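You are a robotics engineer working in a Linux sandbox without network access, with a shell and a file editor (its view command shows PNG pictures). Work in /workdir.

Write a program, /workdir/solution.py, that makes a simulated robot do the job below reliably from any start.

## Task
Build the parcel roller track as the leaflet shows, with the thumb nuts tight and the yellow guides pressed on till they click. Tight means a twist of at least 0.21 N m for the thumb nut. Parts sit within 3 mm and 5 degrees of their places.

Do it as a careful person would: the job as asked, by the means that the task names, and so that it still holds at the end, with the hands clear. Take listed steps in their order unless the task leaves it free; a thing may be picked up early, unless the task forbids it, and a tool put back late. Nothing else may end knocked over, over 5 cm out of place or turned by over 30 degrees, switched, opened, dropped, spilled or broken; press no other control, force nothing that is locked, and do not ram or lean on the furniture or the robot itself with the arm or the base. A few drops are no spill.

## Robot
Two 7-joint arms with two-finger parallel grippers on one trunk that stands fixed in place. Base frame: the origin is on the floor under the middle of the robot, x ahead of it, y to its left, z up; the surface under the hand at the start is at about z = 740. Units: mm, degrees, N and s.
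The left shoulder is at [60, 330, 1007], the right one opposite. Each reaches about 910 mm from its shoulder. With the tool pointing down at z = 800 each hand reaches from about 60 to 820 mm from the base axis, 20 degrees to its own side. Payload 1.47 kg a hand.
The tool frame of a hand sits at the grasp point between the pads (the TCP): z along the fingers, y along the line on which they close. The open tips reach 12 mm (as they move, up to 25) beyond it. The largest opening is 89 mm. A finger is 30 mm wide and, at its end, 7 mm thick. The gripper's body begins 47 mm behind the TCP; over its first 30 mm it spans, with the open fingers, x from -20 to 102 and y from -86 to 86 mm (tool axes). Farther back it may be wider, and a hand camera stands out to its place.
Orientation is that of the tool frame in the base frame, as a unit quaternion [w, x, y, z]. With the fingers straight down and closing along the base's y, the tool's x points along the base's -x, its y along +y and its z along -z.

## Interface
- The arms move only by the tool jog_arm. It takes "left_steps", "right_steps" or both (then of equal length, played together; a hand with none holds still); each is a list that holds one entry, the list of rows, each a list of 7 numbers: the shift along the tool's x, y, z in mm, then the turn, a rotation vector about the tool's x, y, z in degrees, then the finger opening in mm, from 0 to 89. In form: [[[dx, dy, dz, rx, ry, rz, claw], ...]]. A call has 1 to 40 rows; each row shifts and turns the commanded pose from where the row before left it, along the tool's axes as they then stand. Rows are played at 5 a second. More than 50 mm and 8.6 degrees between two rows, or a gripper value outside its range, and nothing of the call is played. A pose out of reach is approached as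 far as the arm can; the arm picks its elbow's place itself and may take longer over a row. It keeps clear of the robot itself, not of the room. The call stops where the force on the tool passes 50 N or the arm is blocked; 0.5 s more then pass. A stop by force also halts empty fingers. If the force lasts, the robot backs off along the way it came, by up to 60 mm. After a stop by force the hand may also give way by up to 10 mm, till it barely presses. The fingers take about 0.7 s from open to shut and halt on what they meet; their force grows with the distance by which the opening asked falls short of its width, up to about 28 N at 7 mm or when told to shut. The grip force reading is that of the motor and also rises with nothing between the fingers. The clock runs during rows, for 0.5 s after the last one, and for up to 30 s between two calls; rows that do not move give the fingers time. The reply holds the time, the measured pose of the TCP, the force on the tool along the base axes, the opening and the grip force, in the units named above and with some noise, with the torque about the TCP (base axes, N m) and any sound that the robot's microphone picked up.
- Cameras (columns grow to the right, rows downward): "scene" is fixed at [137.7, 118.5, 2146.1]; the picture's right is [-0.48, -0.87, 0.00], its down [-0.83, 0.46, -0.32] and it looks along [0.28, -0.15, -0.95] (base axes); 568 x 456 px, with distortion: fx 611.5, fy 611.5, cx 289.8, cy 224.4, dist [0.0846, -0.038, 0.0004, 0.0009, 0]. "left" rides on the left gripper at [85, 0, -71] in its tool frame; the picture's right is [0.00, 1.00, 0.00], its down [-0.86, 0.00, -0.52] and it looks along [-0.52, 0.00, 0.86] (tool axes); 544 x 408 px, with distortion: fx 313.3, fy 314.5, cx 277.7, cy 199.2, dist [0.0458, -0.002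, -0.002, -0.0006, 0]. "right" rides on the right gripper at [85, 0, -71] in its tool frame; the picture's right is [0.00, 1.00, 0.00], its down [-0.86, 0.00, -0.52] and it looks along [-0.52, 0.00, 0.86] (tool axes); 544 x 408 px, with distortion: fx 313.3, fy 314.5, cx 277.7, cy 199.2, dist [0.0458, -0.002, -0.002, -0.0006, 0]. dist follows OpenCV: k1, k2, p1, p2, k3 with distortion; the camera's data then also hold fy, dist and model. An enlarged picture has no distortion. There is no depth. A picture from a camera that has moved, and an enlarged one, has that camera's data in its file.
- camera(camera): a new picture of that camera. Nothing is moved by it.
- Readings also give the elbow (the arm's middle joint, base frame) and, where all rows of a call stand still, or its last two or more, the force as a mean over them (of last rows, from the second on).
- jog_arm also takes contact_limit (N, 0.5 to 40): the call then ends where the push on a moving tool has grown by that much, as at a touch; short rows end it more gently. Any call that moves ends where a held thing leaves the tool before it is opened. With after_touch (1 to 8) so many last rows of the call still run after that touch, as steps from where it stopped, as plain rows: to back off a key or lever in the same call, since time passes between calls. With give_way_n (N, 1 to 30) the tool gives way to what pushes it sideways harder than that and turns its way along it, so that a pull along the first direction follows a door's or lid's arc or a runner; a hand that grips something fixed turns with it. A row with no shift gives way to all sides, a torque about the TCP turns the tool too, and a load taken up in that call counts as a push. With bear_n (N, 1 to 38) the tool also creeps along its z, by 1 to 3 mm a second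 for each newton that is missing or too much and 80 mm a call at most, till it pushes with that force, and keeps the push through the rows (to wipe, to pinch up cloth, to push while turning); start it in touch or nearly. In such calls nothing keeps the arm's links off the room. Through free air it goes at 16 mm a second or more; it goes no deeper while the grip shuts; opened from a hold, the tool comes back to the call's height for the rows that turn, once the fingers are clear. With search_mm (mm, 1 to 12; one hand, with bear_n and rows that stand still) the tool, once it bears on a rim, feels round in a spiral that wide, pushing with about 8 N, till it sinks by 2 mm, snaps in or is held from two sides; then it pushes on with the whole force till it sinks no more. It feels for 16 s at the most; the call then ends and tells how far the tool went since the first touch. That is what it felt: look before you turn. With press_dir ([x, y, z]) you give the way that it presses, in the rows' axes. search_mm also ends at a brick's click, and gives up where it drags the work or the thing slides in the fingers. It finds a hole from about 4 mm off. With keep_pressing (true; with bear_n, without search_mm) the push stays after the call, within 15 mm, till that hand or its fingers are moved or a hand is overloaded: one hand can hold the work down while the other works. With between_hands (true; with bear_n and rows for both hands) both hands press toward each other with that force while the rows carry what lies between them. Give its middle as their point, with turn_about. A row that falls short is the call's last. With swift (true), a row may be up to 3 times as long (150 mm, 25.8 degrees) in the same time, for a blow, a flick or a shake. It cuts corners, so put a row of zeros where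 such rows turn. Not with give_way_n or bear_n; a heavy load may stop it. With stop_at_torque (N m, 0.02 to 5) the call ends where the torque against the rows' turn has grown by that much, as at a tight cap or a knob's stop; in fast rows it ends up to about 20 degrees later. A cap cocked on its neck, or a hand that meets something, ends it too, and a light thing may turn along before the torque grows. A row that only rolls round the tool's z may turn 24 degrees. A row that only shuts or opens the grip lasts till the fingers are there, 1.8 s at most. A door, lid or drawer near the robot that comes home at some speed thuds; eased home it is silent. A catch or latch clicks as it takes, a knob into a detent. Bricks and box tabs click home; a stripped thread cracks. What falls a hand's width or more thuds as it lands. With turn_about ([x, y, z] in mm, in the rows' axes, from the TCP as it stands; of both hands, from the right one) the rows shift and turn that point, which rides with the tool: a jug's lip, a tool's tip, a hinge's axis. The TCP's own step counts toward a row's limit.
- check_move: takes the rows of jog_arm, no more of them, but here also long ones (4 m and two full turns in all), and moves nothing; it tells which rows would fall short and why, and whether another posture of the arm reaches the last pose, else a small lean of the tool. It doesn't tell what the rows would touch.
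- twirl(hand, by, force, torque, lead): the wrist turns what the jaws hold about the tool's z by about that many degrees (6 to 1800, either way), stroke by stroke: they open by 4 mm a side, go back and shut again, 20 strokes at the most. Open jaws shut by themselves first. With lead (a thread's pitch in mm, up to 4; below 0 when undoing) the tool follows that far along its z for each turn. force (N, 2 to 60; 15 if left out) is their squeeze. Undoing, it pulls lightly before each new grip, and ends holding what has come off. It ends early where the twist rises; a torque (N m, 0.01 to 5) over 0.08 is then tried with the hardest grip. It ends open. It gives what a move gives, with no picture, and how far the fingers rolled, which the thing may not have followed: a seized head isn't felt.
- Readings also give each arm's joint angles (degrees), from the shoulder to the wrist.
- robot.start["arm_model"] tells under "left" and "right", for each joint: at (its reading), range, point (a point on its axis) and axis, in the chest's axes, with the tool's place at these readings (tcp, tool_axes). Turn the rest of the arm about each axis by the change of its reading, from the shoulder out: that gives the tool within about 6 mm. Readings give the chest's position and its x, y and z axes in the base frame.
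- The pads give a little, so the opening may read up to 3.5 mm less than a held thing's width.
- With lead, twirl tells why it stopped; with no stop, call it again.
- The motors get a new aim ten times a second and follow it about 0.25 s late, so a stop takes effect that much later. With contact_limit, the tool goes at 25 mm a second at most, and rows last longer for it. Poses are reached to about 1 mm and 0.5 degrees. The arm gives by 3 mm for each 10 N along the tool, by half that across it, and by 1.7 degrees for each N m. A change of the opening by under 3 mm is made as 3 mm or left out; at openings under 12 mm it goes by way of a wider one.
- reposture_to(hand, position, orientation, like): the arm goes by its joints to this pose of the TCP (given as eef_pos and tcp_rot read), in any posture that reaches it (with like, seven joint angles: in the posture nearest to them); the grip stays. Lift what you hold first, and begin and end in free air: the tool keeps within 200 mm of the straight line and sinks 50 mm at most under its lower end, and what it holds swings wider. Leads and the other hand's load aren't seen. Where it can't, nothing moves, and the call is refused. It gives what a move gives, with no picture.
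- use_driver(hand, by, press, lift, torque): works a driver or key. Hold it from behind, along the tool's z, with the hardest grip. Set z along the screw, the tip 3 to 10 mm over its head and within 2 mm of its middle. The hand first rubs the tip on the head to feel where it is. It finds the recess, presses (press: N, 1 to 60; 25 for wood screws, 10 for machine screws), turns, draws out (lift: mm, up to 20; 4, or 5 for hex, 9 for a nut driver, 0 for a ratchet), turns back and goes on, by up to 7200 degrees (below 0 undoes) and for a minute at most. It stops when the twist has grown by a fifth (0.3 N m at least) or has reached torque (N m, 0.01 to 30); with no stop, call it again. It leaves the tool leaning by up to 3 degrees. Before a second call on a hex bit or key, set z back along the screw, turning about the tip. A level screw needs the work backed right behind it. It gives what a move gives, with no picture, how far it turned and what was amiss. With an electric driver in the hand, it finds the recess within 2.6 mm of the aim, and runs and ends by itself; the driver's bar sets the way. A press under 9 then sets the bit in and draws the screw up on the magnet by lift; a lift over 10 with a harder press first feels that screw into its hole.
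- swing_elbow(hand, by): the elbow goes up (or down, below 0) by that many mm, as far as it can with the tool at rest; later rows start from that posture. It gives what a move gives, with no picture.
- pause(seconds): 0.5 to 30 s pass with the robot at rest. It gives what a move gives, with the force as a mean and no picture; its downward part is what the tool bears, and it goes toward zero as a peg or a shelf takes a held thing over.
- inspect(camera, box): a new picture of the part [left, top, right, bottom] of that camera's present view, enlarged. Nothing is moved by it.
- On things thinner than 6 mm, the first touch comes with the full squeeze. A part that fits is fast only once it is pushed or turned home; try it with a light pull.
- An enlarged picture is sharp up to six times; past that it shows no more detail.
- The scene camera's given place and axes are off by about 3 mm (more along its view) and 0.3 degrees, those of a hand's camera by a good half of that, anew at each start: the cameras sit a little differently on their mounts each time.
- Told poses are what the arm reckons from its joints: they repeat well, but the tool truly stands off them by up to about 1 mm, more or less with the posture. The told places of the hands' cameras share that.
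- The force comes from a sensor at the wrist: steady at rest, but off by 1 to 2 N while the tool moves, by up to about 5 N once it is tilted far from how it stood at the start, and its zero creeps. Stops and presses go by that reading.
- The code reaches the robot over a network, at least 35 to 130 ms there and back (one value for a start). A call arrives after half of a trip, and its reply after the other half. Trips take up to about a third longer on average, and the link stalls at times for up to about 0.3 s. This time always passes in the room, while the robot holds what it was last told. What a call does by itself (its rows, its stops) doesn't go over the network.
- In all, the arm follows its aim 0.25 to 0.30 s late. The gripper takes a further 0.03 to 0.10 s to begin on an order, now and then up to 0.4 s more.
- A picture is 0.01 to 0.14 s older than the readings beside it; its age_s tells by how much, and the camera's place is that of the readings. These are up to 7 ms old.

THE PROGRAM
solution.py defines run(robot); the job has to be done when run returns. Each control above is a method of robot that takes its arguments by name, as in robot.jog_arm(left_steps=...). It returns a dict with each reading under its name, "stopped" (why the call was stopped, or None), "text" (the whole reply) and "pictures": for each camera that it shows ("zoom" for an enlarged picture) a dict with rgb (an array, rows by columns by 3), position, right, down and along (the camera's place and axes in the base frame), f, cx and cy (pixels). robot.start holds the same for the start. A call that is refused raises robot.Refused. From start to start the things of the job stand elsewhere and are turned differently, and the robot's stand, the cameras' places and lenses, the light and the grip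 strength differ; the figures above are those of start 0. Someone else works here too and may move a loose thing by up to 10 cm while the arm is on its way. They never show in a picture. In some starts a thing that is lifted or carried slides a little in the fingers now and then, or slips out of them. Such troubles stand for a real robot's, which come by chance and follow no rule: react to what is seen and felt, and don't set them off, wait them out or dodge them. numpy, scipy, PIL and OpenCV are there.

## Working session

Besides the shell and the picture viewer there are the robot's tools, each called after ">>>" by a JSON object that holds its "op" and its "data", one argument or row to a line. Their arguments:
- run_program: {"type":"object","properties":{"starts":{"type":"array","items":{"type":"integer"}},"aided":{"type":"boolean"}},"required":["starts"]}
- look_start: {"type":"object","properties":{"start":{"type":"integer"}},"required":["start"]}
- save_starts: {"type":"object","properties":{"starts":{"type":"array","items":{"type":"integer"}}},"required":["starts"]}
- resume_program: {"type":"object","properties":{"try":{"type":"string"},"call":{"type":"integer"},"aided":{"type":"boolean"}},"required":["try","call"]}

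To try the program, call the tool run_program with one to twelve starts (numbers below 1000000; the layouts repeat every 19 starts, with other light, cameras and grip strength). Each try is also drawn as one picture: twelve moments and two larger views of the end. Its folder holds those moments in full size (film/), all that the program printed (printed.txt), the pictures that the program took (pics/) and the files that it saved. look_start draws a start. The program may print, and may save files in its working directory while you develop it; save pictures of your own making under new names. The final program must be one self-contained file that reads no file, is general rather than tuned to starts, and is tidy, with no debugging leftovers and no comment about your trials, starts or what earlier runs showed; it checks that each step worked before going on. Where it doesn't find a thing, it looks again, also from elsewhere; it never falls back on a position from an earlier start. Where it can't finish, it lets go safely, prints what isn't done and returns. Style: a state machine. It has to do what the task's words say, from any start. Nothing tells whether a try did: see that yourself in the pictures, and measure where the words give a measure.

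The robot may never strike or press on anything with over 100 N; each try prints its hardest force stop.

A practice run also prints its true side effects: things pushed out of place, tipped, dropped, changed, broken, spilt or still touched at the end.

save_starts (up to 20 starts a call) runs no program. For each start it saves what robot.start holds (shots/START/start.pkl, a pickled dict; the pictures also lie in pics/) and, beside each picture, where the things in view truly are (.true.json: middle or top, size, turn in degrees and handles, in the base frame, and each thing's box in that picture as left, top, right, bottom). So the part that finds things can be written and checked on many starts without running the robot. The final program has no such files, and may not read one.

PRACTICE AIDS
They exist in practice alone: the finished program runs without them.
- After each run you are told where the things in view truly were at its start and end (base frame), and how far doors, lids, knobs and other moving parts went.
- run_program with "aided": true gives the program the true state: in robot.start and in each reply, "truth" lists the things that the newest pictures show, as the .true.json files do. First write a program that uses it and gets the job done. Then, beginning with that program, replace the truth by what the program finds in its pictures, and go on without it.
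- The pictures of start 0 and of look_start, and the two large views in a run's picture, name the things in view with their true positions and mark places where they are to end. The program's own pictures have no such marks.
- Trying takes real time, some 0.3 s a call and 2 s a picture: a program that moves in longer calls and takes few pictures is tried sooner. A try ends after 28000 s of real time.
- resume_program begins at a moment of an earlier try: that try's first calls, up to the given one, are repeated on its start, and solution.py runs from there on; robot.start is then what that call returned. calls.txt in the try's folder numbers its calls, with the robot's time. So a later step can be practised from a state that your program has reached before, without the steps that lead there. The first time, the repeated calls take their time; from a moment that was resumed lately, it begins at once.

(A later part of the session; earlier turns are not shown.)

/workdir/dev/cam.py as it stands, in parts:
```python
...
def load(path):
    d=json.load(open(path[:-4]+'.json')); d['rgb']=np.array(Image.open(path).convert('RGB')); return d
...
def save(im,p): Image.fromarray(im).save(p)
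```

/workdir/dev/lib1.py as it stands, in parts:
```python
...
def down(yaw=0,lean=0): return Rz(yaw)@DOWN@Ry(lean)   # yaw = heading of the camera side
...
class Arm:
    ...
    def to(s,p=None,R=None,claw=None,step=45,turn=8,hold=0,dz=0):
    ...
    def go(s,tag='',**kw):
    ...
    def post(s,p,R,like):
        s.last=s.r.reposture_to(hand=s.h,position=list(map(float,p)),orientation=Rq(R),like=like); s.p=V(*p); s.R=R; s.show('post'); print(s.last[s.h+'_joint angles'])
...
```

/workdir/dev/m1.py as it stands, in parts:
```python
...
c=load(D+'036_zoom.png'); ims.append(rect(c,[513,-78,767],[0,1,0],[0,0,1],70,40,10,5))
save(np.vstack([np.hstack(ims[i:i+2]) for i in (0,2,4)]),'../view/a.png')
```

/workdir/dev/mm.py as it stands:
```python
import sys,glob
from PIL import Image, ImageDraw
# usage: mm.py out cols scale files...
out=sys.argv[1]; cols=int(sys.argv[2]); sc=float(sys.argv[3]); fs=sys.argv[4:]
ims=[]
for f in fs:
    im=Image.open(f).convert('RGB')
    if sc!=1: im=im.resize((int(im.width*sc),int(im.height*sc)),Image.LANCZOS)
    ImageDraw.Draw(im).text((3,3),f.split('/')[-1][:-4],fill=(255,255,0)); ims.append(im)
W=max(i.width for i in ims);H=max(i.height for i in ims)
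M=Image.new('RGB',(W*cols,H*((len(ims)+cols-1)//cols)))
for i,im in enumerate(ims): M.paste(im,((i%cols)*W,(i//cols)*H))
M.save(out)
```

View /workdir/view/a.png

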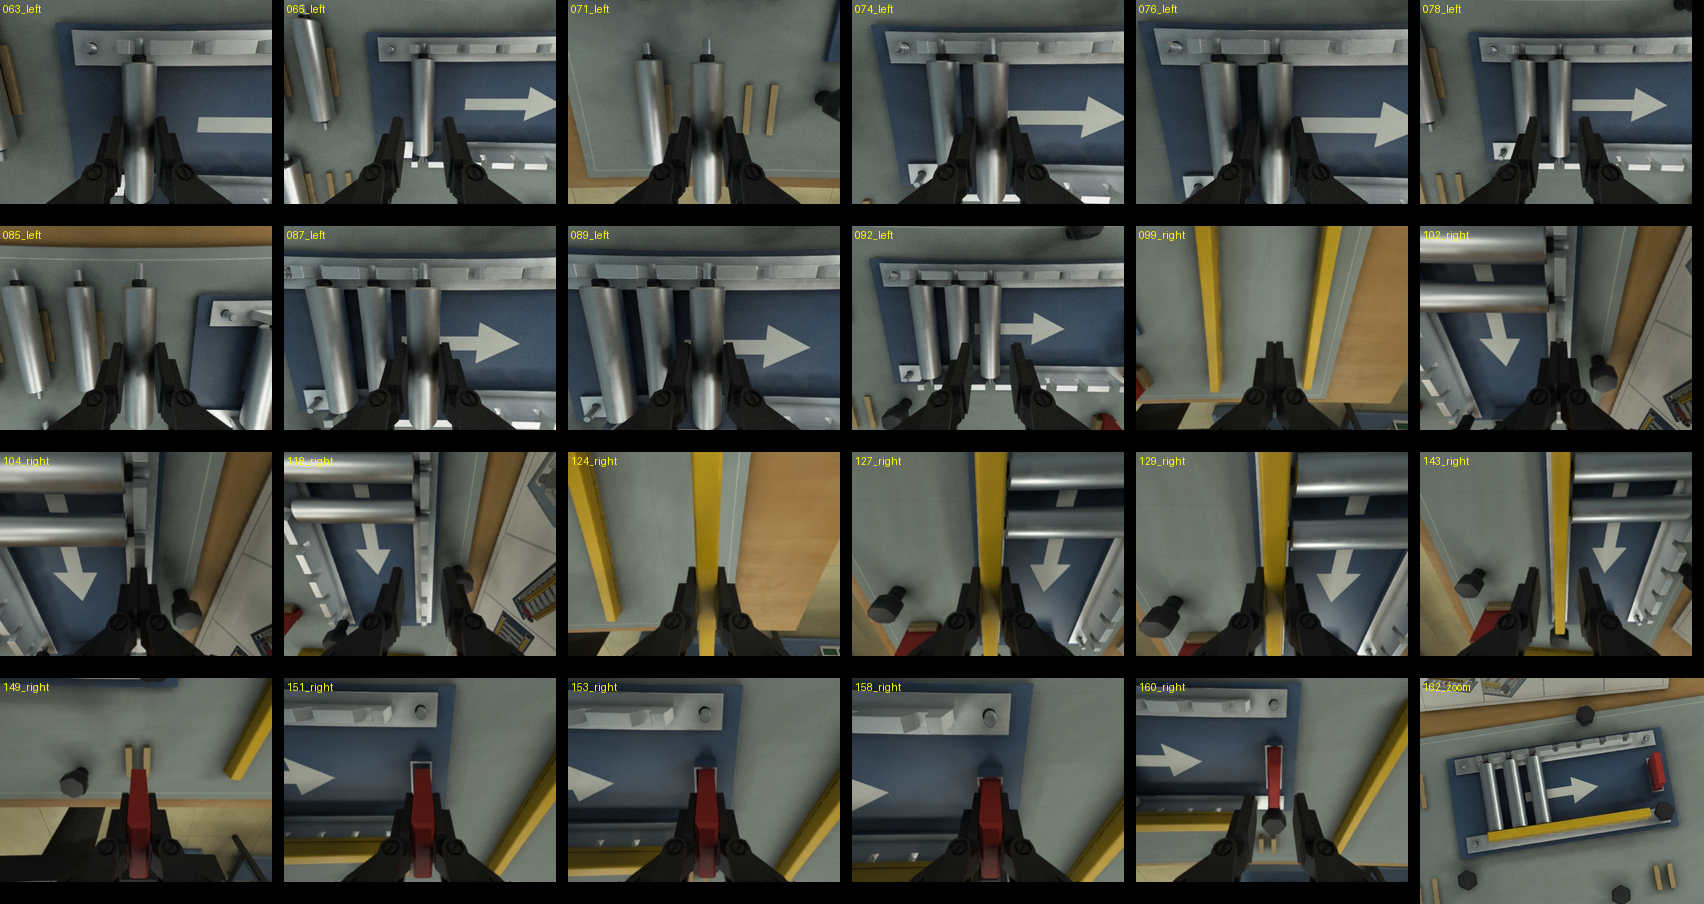

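```bash
cd /workdir; cat > dev/a4.py <<'EOF'
import time,pickle
def run(robot):
    t0=time.time(); print('T0',t0%10000)
    L=Arm(robot,'left'); A=Arm(robot,'right')
    L.post([260,520,1000],down(30),[-30,-10,0,130,0,60,0])
    A.post([260,-520,1000],down(-30),[-30,-10,0,130,0,60,0])
    print(time.time()-t0)
    r=robot.camera(camera='scene'); c=r['pictures']['scene']
    out=[r]
    for x in (0,189,378):
        for y in (0,152,304):
            out.append(robot.inspect(camera='scene',box=[x,y,x+190,y+152]))
    print(time.time()-t0)
    for i in range(5): A.to(dz=100).to(dz=-100); A.go()
    print(time.time()-t0,A.last['clock'])
    pickle.dump(out,open('scene.pkl','wb'))
EOF
cat dev/lib1.py dev/a4.py > solution.py
```

```text
(no output)
```

>>> {"op": "run_program", "data": {
  "starts": [1,4,6,11,16,18],
  "aided": true
}}

```text
start 1: the program ran to its end; ended at 17 s after 17 calls; force stops 0; side effects: none; picture: runs/013_start1/film.png
truly, at the start (base frame, mm): notched rail middle [685.0, -205.0, 766.0], turned 0.0 degrees; notched rail middle [685.0, -265.0, 766.0], turned 0.0 degrees; steel roller middle [773.0, 270.0, 761.0], turned -90.0 degrees; steel roller middle [597.0, 270.0, 761.0], turned -90.0 degrees; steel roller middle [773.0, 328.0, 761.0], turned -90.0 degrees; steel roller middle [597.0, 328.0, 761.0], turned -90.0 degrees; steel roller middle [773.0, 386.0, 761.0], turned -90.0 degrees; steel roller middle [597.0, 386.0, 761.0], turned -90.0 degrees; steel roller middle [773.0, 444.0, 761.0], turned -90.0 degrees; end stop middle [570.0, -110.0, 780.0], turned -90.0 degrees; side guide middle [685.0, -325.0, 759.0], turned 0.0 degrees; side guide middle [782.0, -353.0, 759.0], turned 180.0 degrees; thumb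 nut middle [586.0, 34.0, 767.0], turned 4.0 degrees; thumb nut middle [496.0, -87.0, 758.0], turned -170.0 degrees; thumb nut middle [528.0, 48.0, 767.0], turned 173.0 degrees; thumb nut middle [510.0, -17.0, 767.0], turned -161.0 degrees
truly, at the end (base frame, mm): notched rail middle [685.0, -205.0, 766.0], turned 0.0 degrees; notched rail middle [685.0, -265.0, 766.0], turned 0.0 degrees; steel roller middle [773.0, 270.0, 761.0], turned -90.0 degrees; steel roller middle [597.0, 270.0, 761.0], turned -90.0 degrees; steel roller middle [773.0, 328.0, 761.0], turned -90.0 degrees; steel roller middle [597.0, 328.0, 761.0], turned -90.0 degrees; steel roller middle [773.0, 386.0, 761.0], turned -90.0 degrees; steel roller middle [597.0, 386.0, 761.0], turned -90.0 degrees; steel roller middle [773.0, 444.0, 761.0], turned -90.0 degrees; end stop middle [570.0, -110.0, 780.0], turned -90.0 degrees; side guide middle [685.0, -325.0, 759.0], turned 0.0 degrees; side guide middle [782.0, -353.0, 759.0], turned 180.0 degrees; thumb nut middle [586.0, 34.0, 767.0], turned 4.0 degrees; thumb nut middle [496.0, -87.0, 758.0], turned -170.0 degrees; thumb nut middle [528.0, 48.0, 767.0], turned 173.0 degrees; thumb nut middle [510.0, -17.0, 767.0], turned -161.0 degrees
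T0 3757.524445772171
post l [ 260.1  520.2 1000.2] e [0.1 0.2 0.2] [-0.19 -0.17  0.13] F [0.3, -0.2, 0.0] T [0.03, 0.05, 0.0] w 88.8 0.1 t 3.6 []
[-42.0, -40.6, -1.4, 146.1, -0.7, 74.5, -12.8]
post r [ 259.9 -519.9  999.9] e [-0.1  0.1 -0.1] [ 0.22 -0.06 -0.02] F [-0.3, 0.5, 0.0] T [-0.05, -0.03, 0.0] w 88.8 0.0 t 7.1 []
[-41.8, -40.6, -1.5, 146.1, -0.8, 74.6, -12.7]
5.493845462799072
15.022131443023682
 r [ 259.7 -520.  1000.6] e [-0.3  0.   0.6] [ 0.22 -0.06  0.09] F [-0.4, -0.3, 0.1] T [0.04, -0.06, 0.01] w 88.8 0.0 t 9.9 []
 r [ 259.7 -519.8 1000.1] e [-0.3  0.2  0.1] [ 0.22 -0.06  0.09] F [0.1, -0.2, -0.1] T [0.03, 0.01, 0.0] w 88.8 0.1 t 11.8 []
 r [ 259.5 -520.1 1000.4] e [-0.5 -0.1  0.4] [ 0.22 -0.06  0.09] F [0.0, -0.1, 0.1] T [0.02, 0.0, 0.0] w 88.8 0.0 t 13.8 []
 r [ 259.6 -520.1 1000.5] e [-0.4 -0.1  0.5] [ 0.22 -0.06  0.09] F [0.1, 0.0, 0.3] T [0.0, 0.0, 0.01] w 88.8 0.0 t 15.6 []
 r [ 259.6 -520.  1000.8] e [-0.4  0.   0.8] [ 0.22 -0.06  0.09] F [-0.2, -0.3, 0.2] T [0.05, -0.02, 0.01] w 88.8 0.0 t 17.4 []
23.730837106704712 17.4

start 4: the program ran to its end; ended at 17 s after 17 calls; force stops 0; side effects: none; picture: runs/013_start4/film.png
truly, at the start (base frame, mm): notched rail middle [585.0, -305.0, 766.0], turned 0.0 degrees; notched rail middle [659.0, -372.0, 766.0], turned 2.0 degrees; steel roller middle [673.0, 170.0, 761.0], turned -90.0 degrees; steel roller middle [497.0, 170.0, 761.0], turned -90.0 degrees; steel roller middle [673.0, 228.0, 761.0], turned -90.0 degrees; steel roller middle [497.0, 228.0, 761.0], turned -90.0 degrees; steel roller middle [673.0, 286.0, 761.0], turned -90.0 degrees; steel roller middle [497.0, 286.0, 761.0], turned -90.0 degrees; steel roller middle [673.0, 344.0, 761.0], turned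 -90.0 degrees; end stop middle [470.0, -210.0, 780.0], turned -90.0 degrees; side guide middle [585.0, -425.0, 759.0], turned 0.0 degrees; side guide middle [566.0, -543.0, 747.0], turned 3.0 degrees; thumb nut middle [513.0, 119.0, 767.0], turned 65.0 degrees; thumb nut middle [407.0, 1.0, 767.0], turned 70.0 degrees; thumb nut middle [426.0, -71.0, 767.0], turned -87.0 degrees; thumb nut middle [503.0, -63.0, 767.0], turned -88.0 degrees
truly, at the end (base frame, mm): notched rail middle [585.0, -305.0, 766.0], turned 0.0 degrees; notched rail middle [659.0, -372.0, 766.0], turned 2.0 degrees; steel roller middle [673.0, 170.0, 761.0], turned -90.0 degrees; steel roller middle [497.0, 170.0, 761.0], turned -90.0 degrees; steel roller middle [673.0, 228.0, 761.0], turned -90.0 degrees; steel roller middle [497.0, 228.0, 761.0], turned -90.0 degrees; steel roller middle [673.0, 286.0, 761.0], turned -90.0 degrees; steel roller middle [497.0, 286.0, 761.0], turned -90.0 degrees; steel roller middle [673.0, 344.0, 761.0], turned -90.0 degrees; end stop middle [470.0, -210.0, 780.0], turned -90.0 degrees; side guide middle [585.0, -425.0, 759.0], turned 0.0 degrees; side guide middle [566.0, -543.0, 747.0], turned 3.0 degrees; thumb nut middle [513.0, 119.0, 767.0], turned 65.0 degrees; thumb nut middle [407.0, 1.0, 767.0], turned 70.0 degrees; thumb nut middle [426.0, -71.0, 767.0], turned -87.0 degrees; thumb nut middle [503.0, -63.0, 767.0], turned -88.0 degrees
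T0 3757.5181608200073
post l [ 259.5  520.1 1000.4] e [-0.5  0.1  0.4] [-0.05 -0.25  0.13] F [0.1, 0.1, -0.2] T [-0.01, 0.02, 0.0] w 88.7 0.2 t 3.6 []
[-41.4, -40.8, -1.9, 146.2, -1.0, 74.5, -12.5]
post r [ 259.7 -520.1  999.9] e [-0.3 -0.1 -0.1] [-0.03 -0.11 -0.13] F [0.1, -0.1, -0.2] T [0.03, 0.0, 0.01] w 88.7 0.0 t 6.9 []
[-41.8, -40.8, -1.4, 146.3, -0.9, 74.4, -12.6]
5.061081886291504
14.642950057983398
 r [ 259.7 -519.5 1000.4] e [-0.3  0.5  0.4] [-0.03 -0.11  0.09] F [0.0, 0.0, -0.1] T [0.0, 0.01, -0.01] w 88.7 0.1 t 9.4 []
 r [ 260.1 -519.3 1000.8] e [0.1 0.7 0.8] [-0.03 -0.11  0.09] F [0.1, -0.2, 0.9] T [0.03, 0.0, 0.0] w 88.7 0.1 t 11.2 []
 r [ 260.2 -520.  1000.6] e [0.2 0.  0.6] [0.   0.   0.09] F [0.5, 0.1, 0.0] T [-0.01, 0.06, 0.0] w 88.7 0.1 t 13.0 []
 r [ 259.9 -519.8 1000.2] e [-0.1  0.2  0.2] [0.   0.   0.09] F [0.3, -0.4, 0.0] T [0.07, 0.05, 0.01] w 88.7 0.1 t 14.8 []
 r [ 260.  -519.7 1000.3] e [0.  0.3 0.3] [0.   0.   0.09] F [0.2, -0.4, 0.0] T [0.07, 0.04, 0.01] w 88.7 0.0 t 16.6 []
23.671063661575317 16.6

start 6: the program ran to its end; ended at 18 s after 17 calls; force stops 0; side effects: none; picture: runs/013_start6/film.png
truly, at the start (base frame, mm): notched rail middle [635.0, -355.0, 766.0], turned 0.0 degrees; notched rail middle [635.0, -415.0, 766.0], turned 0.0 degrees; steel roller middle [723.0, 120.0, 761.0], turned -90.0 degrees; steel roller middle [547.0, 120.0, 761.0], turned -90.0 degrees; steel roller middle [723.0, 178.0, 761.0], turned -90.0 degrees; steel roller middle [547.0, 178.0, 761.0], turned -90.0 degrees; steel roller middle [723.0, 236.0, 761.0], turned -90.0 degrees; steel roller middle [547.0, 236.0, 761.0], turned -90.0 degrees; steel roller middle [723.0, 294.0, 761.0], turned -90.0 degrees;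 end stop middle [520.0, -260.0, 780.0], turned -90.0 degrees; side guide middle [635.0, -475.0, 759.0], turned 0.0 degrees; side guide middle [576.0, -556.0, 759.0], turned 172.0 degrees; thumb nut middle [601.0, 301.0, 767.0], turned -44.0 degrees; thumb nut middle [471.0, -209.0, 767.0], turned -174.0 degrees; thumb nut middle [461.0, 65.0, 767.0], turned 22.0 degrees; thumb nut middle [527.0, -113.0, 767.0], turned -109.0 degrees
truly, at the end (base frame, mm): notched rail middle [635.0, -355.0, 766.0], turned 0.0 degrees; notched rail middle [635.0, -415.0, 766.0], turned 0.0 degrees; steel roller middle [723.0, 120.0, 761.0], turned -90.0 degrees; steel roller middle [547.0, 120.0, 761.0], turned -90.0 degrees; steel roller middle [723.0, 178.0, 761.0], turned -90.0 degrees; steel roller middle [547.0, 178.0, 761.0], turned -90.0 degrees; steel roller middle [723.0, 236.0, 761.0], turned -90.0 degrees; steel roller middle [547.0, 236.0, 761.0], turned -90.0 degrees; steel roller middle [723.0, 294.0, 761.0], turned -90.0 degrees; end stop middle [520.0, -260.0, 780.0], turned -90.0 degrees; side guide middle [635.0, -475.0, 759.0], turned 0.0 degrees; side guide middle [576.0, -556.0, 759.0], turned 172.0 degrees; thumb nut middle [601.0, 301.0, 767.0], turned -44.0 degrees; thumb nut middle [471.0, -209.0, 767.0], turned -174.0 degrees; thumb nut middle [461.0, 65.0, 767.0], turned 22.0 degrees; thumb nut middle [527.0, -113.0, 767.0], turned -109.0 degrees
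T0 3757.5510573387146
post l [259.9 520.2 999.9] e [-0.1  0.2 -0.1] [0.   0.   0.02] F [-0.5, 0.5, 0.3] T [-0.07, -0.08, 0.0] w 88.8 0.0 t 3.6 []
[-41.5, -40.6, -1.5, 146.1, -1.1, 74.5, -12.4]
post r [ 259.8 -520.   999.6] e [-0.2  0.  -0.4] [-0.17 -0.19 -0.16] F [-0.1, -0.2, -0.6] T [0.03, -0.02, 0.0] w 88.8 0.1 t 7.1 []
[-42.0, -40.8, -1.2, 146.3, -0.9, 74.3, -12.4]
5.385026454925537
15.46785831451416
 r [ 259.8 -519.7 1000.5] e [-0.2  0.3  0.5] [-0.14 -0.08 -0.13] F [0.5, 0.1, -0.1] T [-0.02, 0.07, -0.01] w 88.8 0.1 t 10.0 []
 r [ 260.1 -520.2 1000.1] e [ 0.1 -0.2  0.1] [ 0.03  0.11 -0.02] F [-0.4, 0.1, -0.3] T [-0.02, -0.06, 0.0] w 88.8 0.1 t 11.9 []
 r [ 259.7 -520.  1000.9] e [-0.3  0.   0.9] [ 0.03  0.11 -0.02] F [0.0, 0.0, -0.2] T [0.01, 0.0, 0.0] w 88.8 0.0 t 13.7 []
 r [ 260.3 -520.3 1000.2] e [ 0.3 -0.3  0.2] [ 0.03  0.11 -0.02] F [-0.2, 0.0, 0.0] T [0.01, -0.04, 0.01] w 88.8 0.0 t 15.6 []
 r [ 260.1 -520.3 1000.6] e [ 0.1 -0.3  0.6] [ 0.03  0.11 -0.02] F [0.0, -0.1, -0.3] T [0.02, 0.0, 0.0] w 88.8 0.1 t 17.4 []
25.124510049819946 17.4

start 11: the program ran to its end; ended at 17 s after 17 calls; force stops 0; side effects: none; picture: runs/013_start11/film.png
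truly, at the start (base frame, mm): notched rail middle [635.0, -305.0, 766.0], turned 0.0 degrees; notched rail middle [635.0, -365.0, 766.0], turned 0.0 degrees; steel roller middle [723.0, 170.0, 761.0], turned -90.0 degrees; steel roller middle [547.0, 170.0, 761.0], turned -90.0 degrees; steel roller middle [723.0, 228.0, 761.0], turned -90.0 degrees; steel roller middle [547.0, 228.0, 761.0], turned -90.0 degrees; steel roller middle [723.0, 286.0, 761.0], turned -90.0 degrees; steel roller middle [547.0, 286.0, 761.0], turned -90.0 degrees; steel roller middle [723.0, 344.0, 761.0], turned -90.0 degrees; end stop middle [520.0, -210.0, 780.0], turned -90.0 degrees; side guide middle [709.0, -456.0, 759.0], turned -170.0 degrees; side guide middle [705.0, -560.0, 750.0], turned 171.0 degrees; thumb nut middle [546.0, 341.0, 767.0], turned 36.0 degrees; thumb nut middle [520.0, 2.0, 767.0], turned 90.0 degrees; thumb nut middle [494.0, 50.0, 767.0], turned -17.0 degrees; thumb nut middle [569.0, -252.0, 767.0], turned -100.0 degrees
truly, at the end (base frame, mm): notched rail middle [635.0, -305.0, 766.0], turned 0.0 degrees; notched rail middle [635.0, -365.0, 766.0], turned 0.0 degrees; steel roller middle [723.0, 170.0, 761.0], turned -90.0 degrees; steel roller middle [547.0, 170.0, 761.0], turned -90.0 degrees; steel roller middle [723.0, 228.0, 761.0], turned -90.0 degrees; steel roller middle [547.0, 228.0, 761.0], turned -90.0 degrees; steel roller middle [723.0, 286.0, 761.0], turned -90.0 degrees; steel roller middle [547.0, 286.0, 761.0], turned -90.0 degrees; steel roller middle [723.0, 344.0, 761.0], turned -90.0 degrees; end stop middle [520.0, -210.0, 780.0], turned -90.0 degrees; side guide middle [709.0, -456.0, 759.0], turned -170.0 degrees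; side guide middle [705.0, -560.0, 750.0], turned 171.0 degrees; thumb nut middle [546.0, 341.0, 767.0], turned 36.0 degrees; thumb nut middle [520.0, 2.0, 767.0], turned 90.0 degrees; thumb nut middle [494.0, 50.0, 767.0], turned -17.0 degrees; thumb nut middle [569.0, -252.0, 767.0], turned -100.0 degrees
T0 3757.627055168152
post l [ 259.7  520.2 1000.1] e [-0.3  0.2  0.1] [-0.3  -0.2   0.02] F [0.1, 0.0, -0.2] T [0.0, 0.02, 0.0] w 88.7 0.1 t 3.5 []
[-41.0, -40.6, -2.2, 146.0, -1.2, 74.6, -12.4]
post r [ 259.1 -520.1  999.8] e [-0.9 -0.1 -0.2] [ 0.14  0.08 -0.27] F [-0.2, 0.2, 0.1] T [-0.03, -0.03, 0.0] w 88.7 0.1 t 7.2 []
[-42.0, -40.5, -1.3, 146.0, -0.8, 74.7, -12.6]
6.00236439704895
15.42209243774414
 r [ 259.5 -519.6 1000.3] e [-0.5  0.4  0.3] [ 0.14  0.08 -0.02] F [-0.3, 0.5, 0.2] T [-0.05, -0.04, 0.01] w 88.7 0.1 t 9.7 []
 r [ 260.3 -519.9 1000.4] e [0.3 0.1 0.4] [ 0.11 -0.03 -0.02] F [-0.1, 0.3, 0.2] T [-0.04, -0.01, 0.0] w 88.7 0.0 t 11.5 []
 r [ 259.9 -520.2 1000.3] e [-0.1 -0.2  0.3] [ 0.14  0.08 -0.02] F [-0.1, 0.1, -0.1] T [-0.01, -0.02, 0.01] w 88.7 0.1 t 13.3 []
 r [ 260.2 -520.2 1000.5] e [ 0.2 -0.2  0.5] [ 0.11 -0.03 -0.02] F [-0.1, 0.2, -0.1] T [-0.03, -0.02, -0.01] w 88.7 0.0 t 15.1 []
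 r [ 260.1 -520.2 1000.4] e [ 0.1 -0.2  0.4] [ 0.11 -0.03 -0.02] F [0.0, 0.0, 0.1] T [0.0, -0.01, -0.01] w 88.7 0.1 t 16.9 []
24.263298273086548 16.9

start 16: the program ran to its end; ended at 17 s after 17 calls; force stops 0; side effects: none; picture: runs/013_start16/film.png
truly, at the start (base frame, mm): notched rail middle [583.0, -566.0, 766.0], turned 179.0 degrees; notched rail middle [638.0, -416.0, 766.0], turned -176.0 degrees; steel roller middle [673.0, 120.0, 761.0], turned -90.0 degrees; steel roller middle [497.0, 120.0, 761.0], turned -90.0 degrees; steel roller middle [673.0, 178.0, 761.0], turned -90.0 degrees; steel roller middle [497.0, 178.0, 761.0], turned -90.0 degrees; steel roller middle [673.0, 236.0, 761.0], turned -90.0 degrees; steel roller middle [497.0, 236.0, 761.0], turned -90.0 degrees; steel roller middle [673.0, 294.0, 761.0], turned -90.0 degrees; end stop middle [470.0, -260.0, 780.0], turned -90.0 degrees; side guide middle [585.0, -475.0, 759.0], turned 0.0 degrees; side guide middle [585.0, -527.0, 759.0], turned 0.0 degrees; thumb nut middle [411.0, 60.0, 767.0], turned -132.0 degrees; thumb nut middle [480.0, -328.0, 767.0], turned -159.0 degrees; thumb nut middle [407.0, -156.0, 767.0], turned -136.0 degrees; thumb nut middle [414.0, -58.0, 767.0], turned -61.0 degrees
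truly, at the end (base frame, mm): notched rail middle [583.0, -566.0, 766.0], turned 179.0 degrees; notched rail middle [638.0, -416.0, 766.0], turned -176.0 degrees; steel roller middle [673.0, 120.0, 761.0], turned -90.0 degrees; steel roller middle [497.0, 120.0, 761.0], turned -90.0 degrees; steel roller middle [673.0, 178.0, 761.0], turned -90.0 degrees; steel roller middle [497.0, 178.0, 761.0], turned -90.0 degrees; steel roller middle [673.0, 236.0, 761.0], turned -90.0 degrees; steel roller middle [497.0, 236.0, 761.0], turned -90.0 degrees; steel roller middle [673.0, 294.0, 761.0], turned -90.0 degrees; end stop middle [470.0, -260.0, 780.0], turned -90.0 degrees; side guide middle [585.0, -475.0, 759.0], turned 0.0 degrees; side guide middle [585.0, -527.0, 759.0], turned 0.0 degrees; thumb nut middle [411.0, 60.0, 767.0], turned -132.0 degrees; thumb nut middle [480.0, -328.0, 767.0], turned -159.0 degrees; thumb nut middle [407.0, -156.0, 767.0], turned -136.0 degrees; thumb nut middle [414.0, -58.0, 767.0], turned -61.0 degrees
T0 3790.8879611492157
post l [ 259.8  519.9 1000.2] e [-0.2 -0.1  0.2] [-0.25  0.05  0.13] F [0.1, 0.0, 0.0] T [0.0, 0.02, -0.01] w 88.8 0.0 t 3.5 []
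[-41.5, -40.5, -1.6, 145.9, -1.0, 74.8, -12.4]
post r [ 259.7 -520.1 1000.2] e [-0.3 -0.1  0.2] [ 0.    0.   -0.13] F [0.1, 0.3, -0.1] T [-0.02, 0.01, -0.01] w 88.8 0.0 t 7.1 []
[-41.9, -40.7, -1.3, 146.1, -0.9, 74.5, -12.6]
5.287326812744141
13.342808485031128
 r [ 259.6 -520.4 1000.9] e [-0.4 -0.4  0.9] [0.   0.   0.09] F [0.0, 0.2, 0.2] T [-0.03, 0.0, -0.01] w 88.8 0.1 t 9.5 []
 r [ 260.  -520.   999.6] e [ 0.   0.  -0.4] [0.03 0.11 0.09] F [-0.4, 0.1, -0.4] T [-0.02, -0.06, 0.0] w 88.8 0.0 t 11.3 []
 r [ 260.2 -520.2 1000.5] e [ 0.2 -0.2  0.5] [0.03 0.11 0.09] F [-0.1, 0.1, 0.0] T [0.0, -0.02, -0.01] w 88.8 0.1 t 13.1 []
 r [ 260.1 -520.2 1000. ] e [ 0.1 -0.2  0. ] [0.03 0.11 0.09] F [0.0, 0.0, 0.0] T [0.02, -0.01, 0.0] w 88.8 0.1 t 14.9 []
 r [ 260.2 -519.3 1000. ] e [0.2 0.7 0. ] [0.03 0.11 0.09] F [-0.1, 0.1, 0.1] T [0.0, -0.02, 0.0] w 88.8 0.0 t 16.8 []
21.56400179862976 16.8

start 18: the program ran to its end; ended at 17 s after 17 calls; force stops 0; side effects: none; picture: runs/013_start18/film.png
truly, at the start (base frame, mm): notched rail middle [635.0, -305.0, 766.0], turned 0.0 degrees; notched rail middle [635.0, -365.0, 766.0], turned 0.0 degrees; steel roller middle [723.0, 170.0, 761.0], turned -90.0 degrees; steel roller middle [547.0, 170.0, 761.0], turned -90.0 degrees; steel roller middle [723.0, 228.0, 761.0], turned -90.0 degrees; steel roller middle [547.0, 228.0, 761.0], turned -90.0 degrees; steel roller middle [723.0, 286.0, 761.0], turned -90.0 degrees; steel roller middle [547.0, 286.0, 761.0], turned -90.0 degrees; steel roller middle [723.0, 344.0, 761.0], turned -90.0 degrees; end stop middle [520.0, -210.0, 780.0], turned -90.0 degrees; side guide middle [635.0, -425.0, 759.0], turned 0.0 degrees; side guide middle [648.0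, -509.0, 759.0], turned 170.0 degrees; thumb nut middle [552.0, -74.0, 767.0], turned -133.0 degrees; thumb nut middle [478.0, -252.0, 767.0], turned -94.0 degrees; thumb nut middle [446.0, -203.0, 758.0], turned 70.0 degrees; thumb nut middle [500.0, 22.0, 767.0], turned -86.0 degrees
truly, at the end (base frame, mm): notched rail middle [635.0, -305.0, 766.0], turned 0.0 degrees; notched rail middle [635.0, -365.0, 766.0], turned 0.0 degrees; steel roller middle [723.0, 170.0, 761.0], turned -90.0 degrees; steel roller middle [547.0, 170.0, 761.0], turned -90.0 degrees; steel roller middle [723.0, 228.0, 761.0], turned -90.0 degrees; steel roller middle [547.0, 228.0, 761.0], turned -90.0 degrees; steel roller middle [723.0, 286.0, 761.0], turned -90.0 degrees; steel roller middle [547.0, 286.0, 761.0], turned -90.0 degrees; steel roller middle [723.0, 344.0, 761.0], turned -90.0 degrees; end stop middle [520.0, -210.0, 780.0], turned -90.0 degrees; side guide middle [635.0, -425.0, 759.0], turned 0.0 degrees; side guide middle [648.0, -509.0, 759.0], turned 170.0 degrees; thumb nut middle [552.0, -74.0, 767.0], turned -133.0 degrees; thumb nut middle [478.0, -252.0, 767.0], turned -94.0 degrees; thumb nut middle [446.0, -203.0, 758.0], turned 70.0 degrees; thumb nut middle [500.0, 22.0, 767.0], turned -86.0 degrees
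T0 3792.333341360092
post l [259.9 519.8 999.7] e [-0.1 -0.2 -0.3] [-0.11 -0.03  0.02] F [-0.1, -0.4, -0.2] T [0.04, -0.01, 0.01] w 88.8 0.1 t 3.8 []
[-41.7, -40.7, -1.5, 146.2, -0.9, 74.5, -12.6]
post r [ 260.  -520.2 1000.1] e [ 0.  -0.2  0.1] [ 0.14  0.08 -0.13] F [0.0, 0.2, 0.1] T [-0.03, 0.01, 0.0] w 88.8 0.2 t 7.1 []
[-41.9, -40.5, -1.3, 146.0, -0.8, 74.6, -12.6]
5.5697033405303955
13.222484111785889
 r [ 259.4 -520.2 1000.6] e [-0.6 -0.2  0.6] [ 0.14  0.08 -0.02] F [0.1, 0.1, 0.2] T [-0.02, 0.01, 0.0] w 88.8 0.0 t 9.6 []
 r [ 259.7 -520.  1000.3] e [-0.3  0.   0.3] [ 0.14  0.08 -0.02] F [0.2, -0.1, -0.2] T [0.01, 0.02, 0.01] w 88.8 0.0 t 11.4 []
 r [ 259.9 -520.  1000.6] e [-0.1  0.   0.6] [ 0.14  0.08 -0.02] F [0.2, 0.3, 0.2] T [-0.05, 0.01, 0.0] w 88.8 0.0 t 13.2 []
 r [ 260.  -519.9 1000.5] e [0.  0.1 0.5] [0.14 0.08 0.09] F [0.1, 0.0, 0.0] T [-0.01, 0.01, 0.0] w 88.8 0.2 t 15.1 []
 r [ 260.  -520.  1000.5] e [0.  0.  0.5] [ 0.14  0.08 -0.02] F [-0.2, 0.0, 0.2] T [0.0, -0.03, 0.0] w 88.8 0.0 t 16.9 []
21.8592312335968 16.9
```

```bash
cd /workdir; for d in runs/013*; do grep -v '^ r' $d/printed.txt | cut -c1-60 | tr '\n' '|'; echo; done; ls runs/013_start1; python3 dev/mm.py view/a.png 3 1 $(ls runs/013*/pics/*scene.png | grep -v 000_)
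```

```text
T0 3757.524445772171|post l [ 260.1  520.2 1000.2] e [0.1 0.2 0.2] [-0.19 -0.17  |[-42.0, -40.6, -1.4, 146.1, -0.7, 74.5, -12.8]|post r [ 259.9 -519.9  999.9] e [-0.1  0.1 -0.1] [ 0.22 -0.0|[-41.8, -40.6, -1.5, 146.1, -0.8, 74.6, -12.7]|5.493845462799072|15.022131443023682|23.730837106704712 17.4|
T0 3757.627055168152|post l [ 259.7  520.2 1000.1] e [-0.3  0.2  0.1] [-0.3  -0.2|[-41.0, -40.6, -2.2, 146.0, -1.2, 74.6, -12.4]|post r [ 259.1 -520.1  999.8] e [-0.9 -0.1 -0.2] [ 0.14  0.0|[-42.0, -40.5, -1.3, 146.0, -0.8, 74.7, -12.6]|6.00236439704895|15.42209243774414|24.263298273086548 16.9|
T0 3790.8879611492157|post l [ 259.8  519.9 1000.2] e [-0.2 -0.1  0.2] [-0.25  0.0|[-41.5, -40.5, -1.6, 145.9, -1.0, 74.8, -12.4]|post r [ 259.7 -520.1 1000.2] e [-0.3 -0.1  0.2] [ 0.    0. |[-41.9, -40.7, -1.3, 146.1, -0.9, 74.5, -12.6]|5.287326812744141|13.342808485031128|21.56400179862976 16.8|
T0 3792.333341360092|post l [259.9 519.8 999.7] e [-0.1 -0.2 -0.3] [-0.11 -0.03  |[-41.7, -40.7, -1.5, 146.2, -0.9, 74.5, -12.6]|post r [ 260.  -520.2 1000.1] e [ 0.  -0.2  0.1] [ 0.14  0.0|[-41.9, -40.5, -1.3, 146.0, -0.8, 74.6, -12.6]|5.5697033405303955|13.222484111785889|21.8592312335968 16.9|
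T0 3757.5181608200073|post l [ 259.5  520.1 1000.4] e [-0.5  0.1  0.4] [-0.05 -0.2|[-41.4, -40.8, -1.9, 146.2, -1.0, 74.5, -12.5]|post r [ 259.7 -520.1  999.9] e [-0.3 -0.1 -0.1] [-0.03 -0.1|[-41.8, -40.8, -1.4, 146.3, -0.9, 74.4, -12.6]|5.061081886291504|14.642950057983398|23.671063661575317 16.6|
T0 3757.5510573387146|post l [259.9 520.2 999.9] e [-0.1  0.2 -0.1] [0.   0.   0.0|[-41.5, -40.6, -1.5, 146.1, -1.1, 74.5, -12.4]|post r [ 259.8 -520.   999.6] e [-0.2  0.  -0.4] [-0.17 -0.1|[-42.0, -40.8, -1.2, 146.3, -0.9, 74.3, -12.4]|5.385026454925537|15.46785831451416|25.124510049819946 17.4|
calls.txt
film
film.png
pics
printed.txt
scene.pkl
solution.py
```

View /workdir/view/a.png

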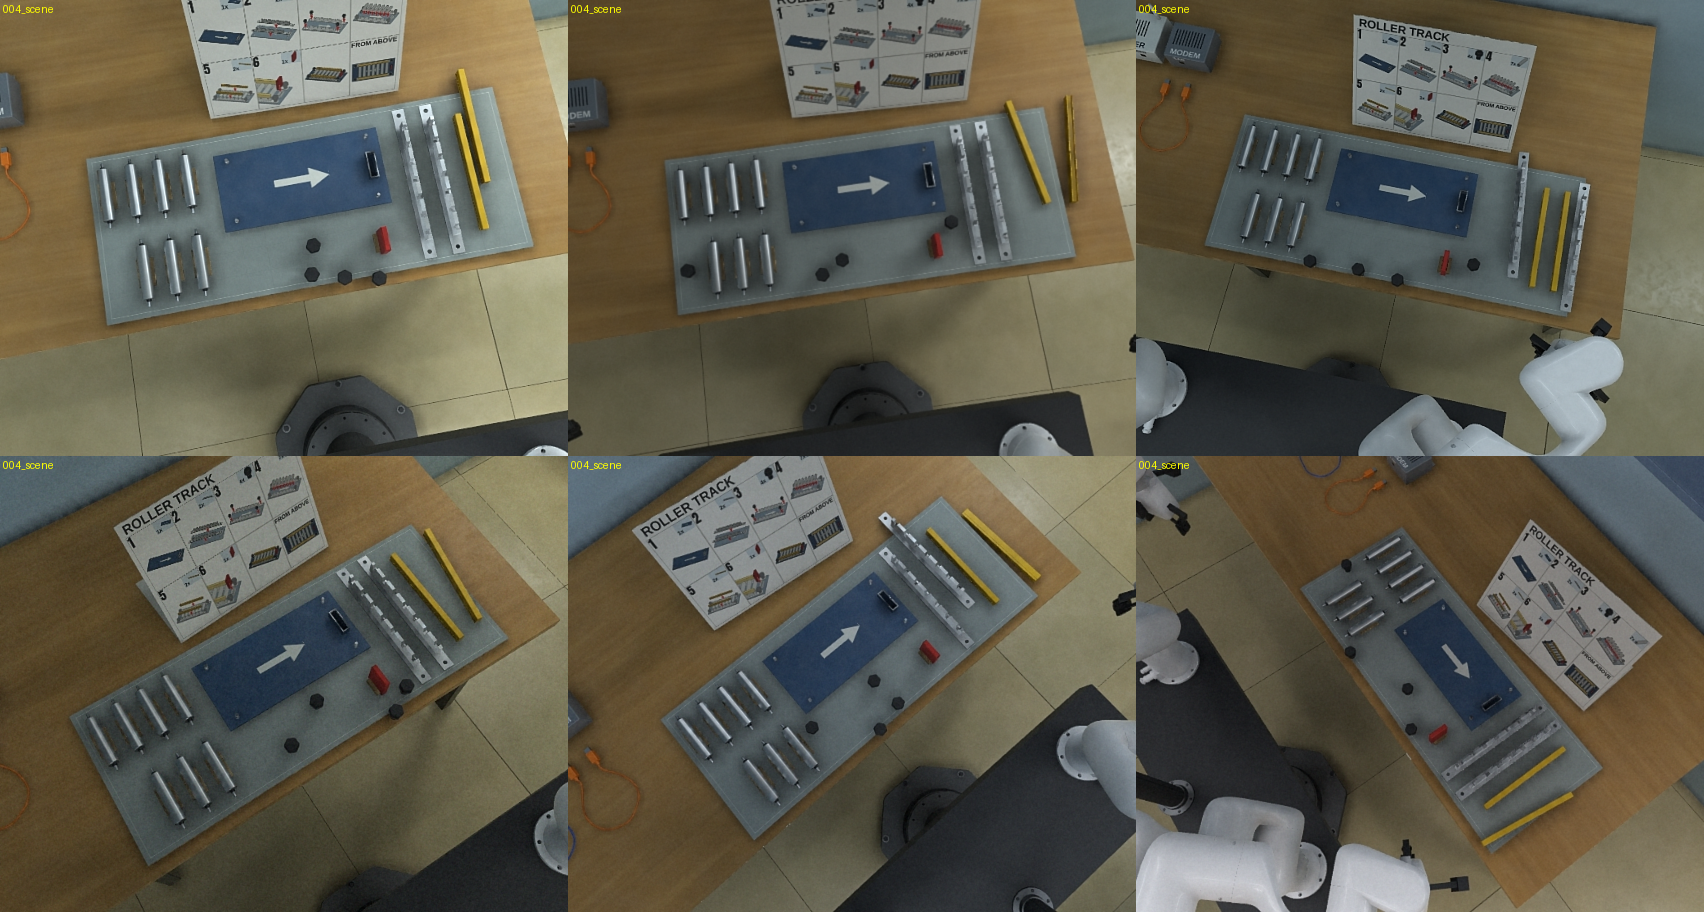

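```bash
cd /workdir; cat > dev/f1.py <<'EOF'
import pickle, numpy as np, cv2
from cam import *
ims=[]
for s,h in ((0,'left'),(3,'right')):
    d=pickle.load(open(f'../shots/{s}/start.pkl','rb')); im=d['pictures'][h]['rgb']
    c=cv2.resize(im[235:408,0:200],None,fx=4,fy=4,interpolation=cv2.INTER_CUBIC)
    c=(255*(c/255.)**0.55).astype(np.uint8)
    for g in range(0,200,20): cv2.line(c,(g*4+2,0),(g*4+2,8),(255,255,0)); cv2.putText(c,str(g),(g*4,20),0,.4,(255,255,0))
    for g in range(240,408,20): cv2.line(c,(0,(g-235)*4+2),(8,(g-235)*4+2),(255,255,0)); cv2.putText(c,str(g),(10,(g-235)*4+6),0,.4,(255,255,0))
    ims.append(c)
save(np.hstack(ims),'../view/a.png')
print(cv2.__version__, np.__version__)
EOF
cd dev; python3 f1.py
```

```text
4.12.0 2.3.5
```

View /workdir/view/a.png

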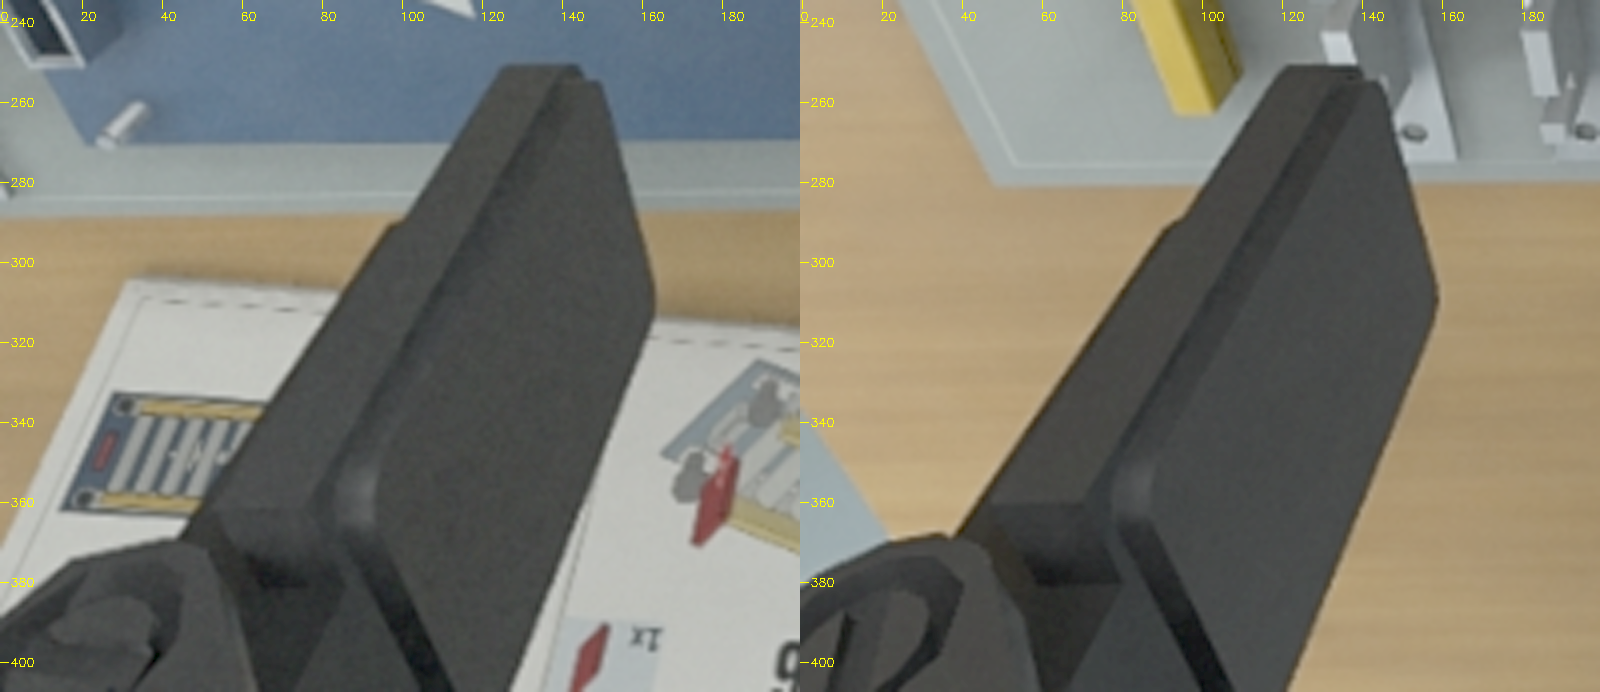

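>>> {"op": "save_starts", "data": {
  "starts": [19,20,21,22,23,24,25,26,27,28,29,30,31,32,33,34,35,36,37]
}}

```text
shots/19: start.pkl, pics/000_scene.true.json, pics/000_right.true.json, pics/000_left.true.json
shots/20: start.pkl, pics/000_scene.true.json, pics/000_right.true.json, pics/000_left.true.json
shots/21: start.pkl, pics/000_scene.true.json, pics/000_right.true.json, pics/000_left.true.json
shots/22: start.pkl, pics/000_scene.true.json, pics/000_right.true.json, pics/000_left.true.json
shots/23: start.pkl, pics/000_scene.true.json, pics/000_right.true.json, pics/000_left.true.json
shots/24: start.pkl, pics/000_scene.true.json, pics/000_right.true.json, pics/000_left.true.json
shots/25: start.pkl, pics/000_scene.true.json, pics/000_right.true.json, pics/000_left.true.json
shots/26: start.pkl, pics/000_scene.true.json, pics/000_right.true.json, pics/000_left.true.json
shots/27: start.pkl, pics/000_scene.true.json, pics/000_right.true.json, pics/000_left.true.json
shots/28: start.pkl, pics/000_scene.true.json, pics/000_right.true.json, pics/000_left.true.json
shots/29: start.pkl, pics/000_scene.true.json, pics/000_right.true.json, pics/000_left.true.json
shots/30: start.pkl, pics/000_scene.true.json, pics/000_right.true.json, pics/000_left.true.json
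shots/31: start.pkl, pics/000_scene.true.json, pics/000_right.true.json, pics/000_left.true.json
shots/32: start.pkl, pics/000_scene.true.json, pics/000_right.true.json, pics/000_left.true.json
shots/33: start.pkl, pics/000_scene.true.json, pics/000_right.true.json, pics/000_left.true.json
shots/34: start.pkl, pics/000_scene.true.json, pics/000_right.true.json, pics/000_left.true.json
shots/35: start.pkl, pics/000_scene.true.json, pics/000_right.true.json, pics/000_left.true.json
shots/36: start.pkl, pics/000_scene.true.json, pics/000_right.true.json, pics/000_left.true.json
shots/37: start.pkl, pics/000_scene.true.json, pics/000_right.true.json, pics/000_left.true.json
```

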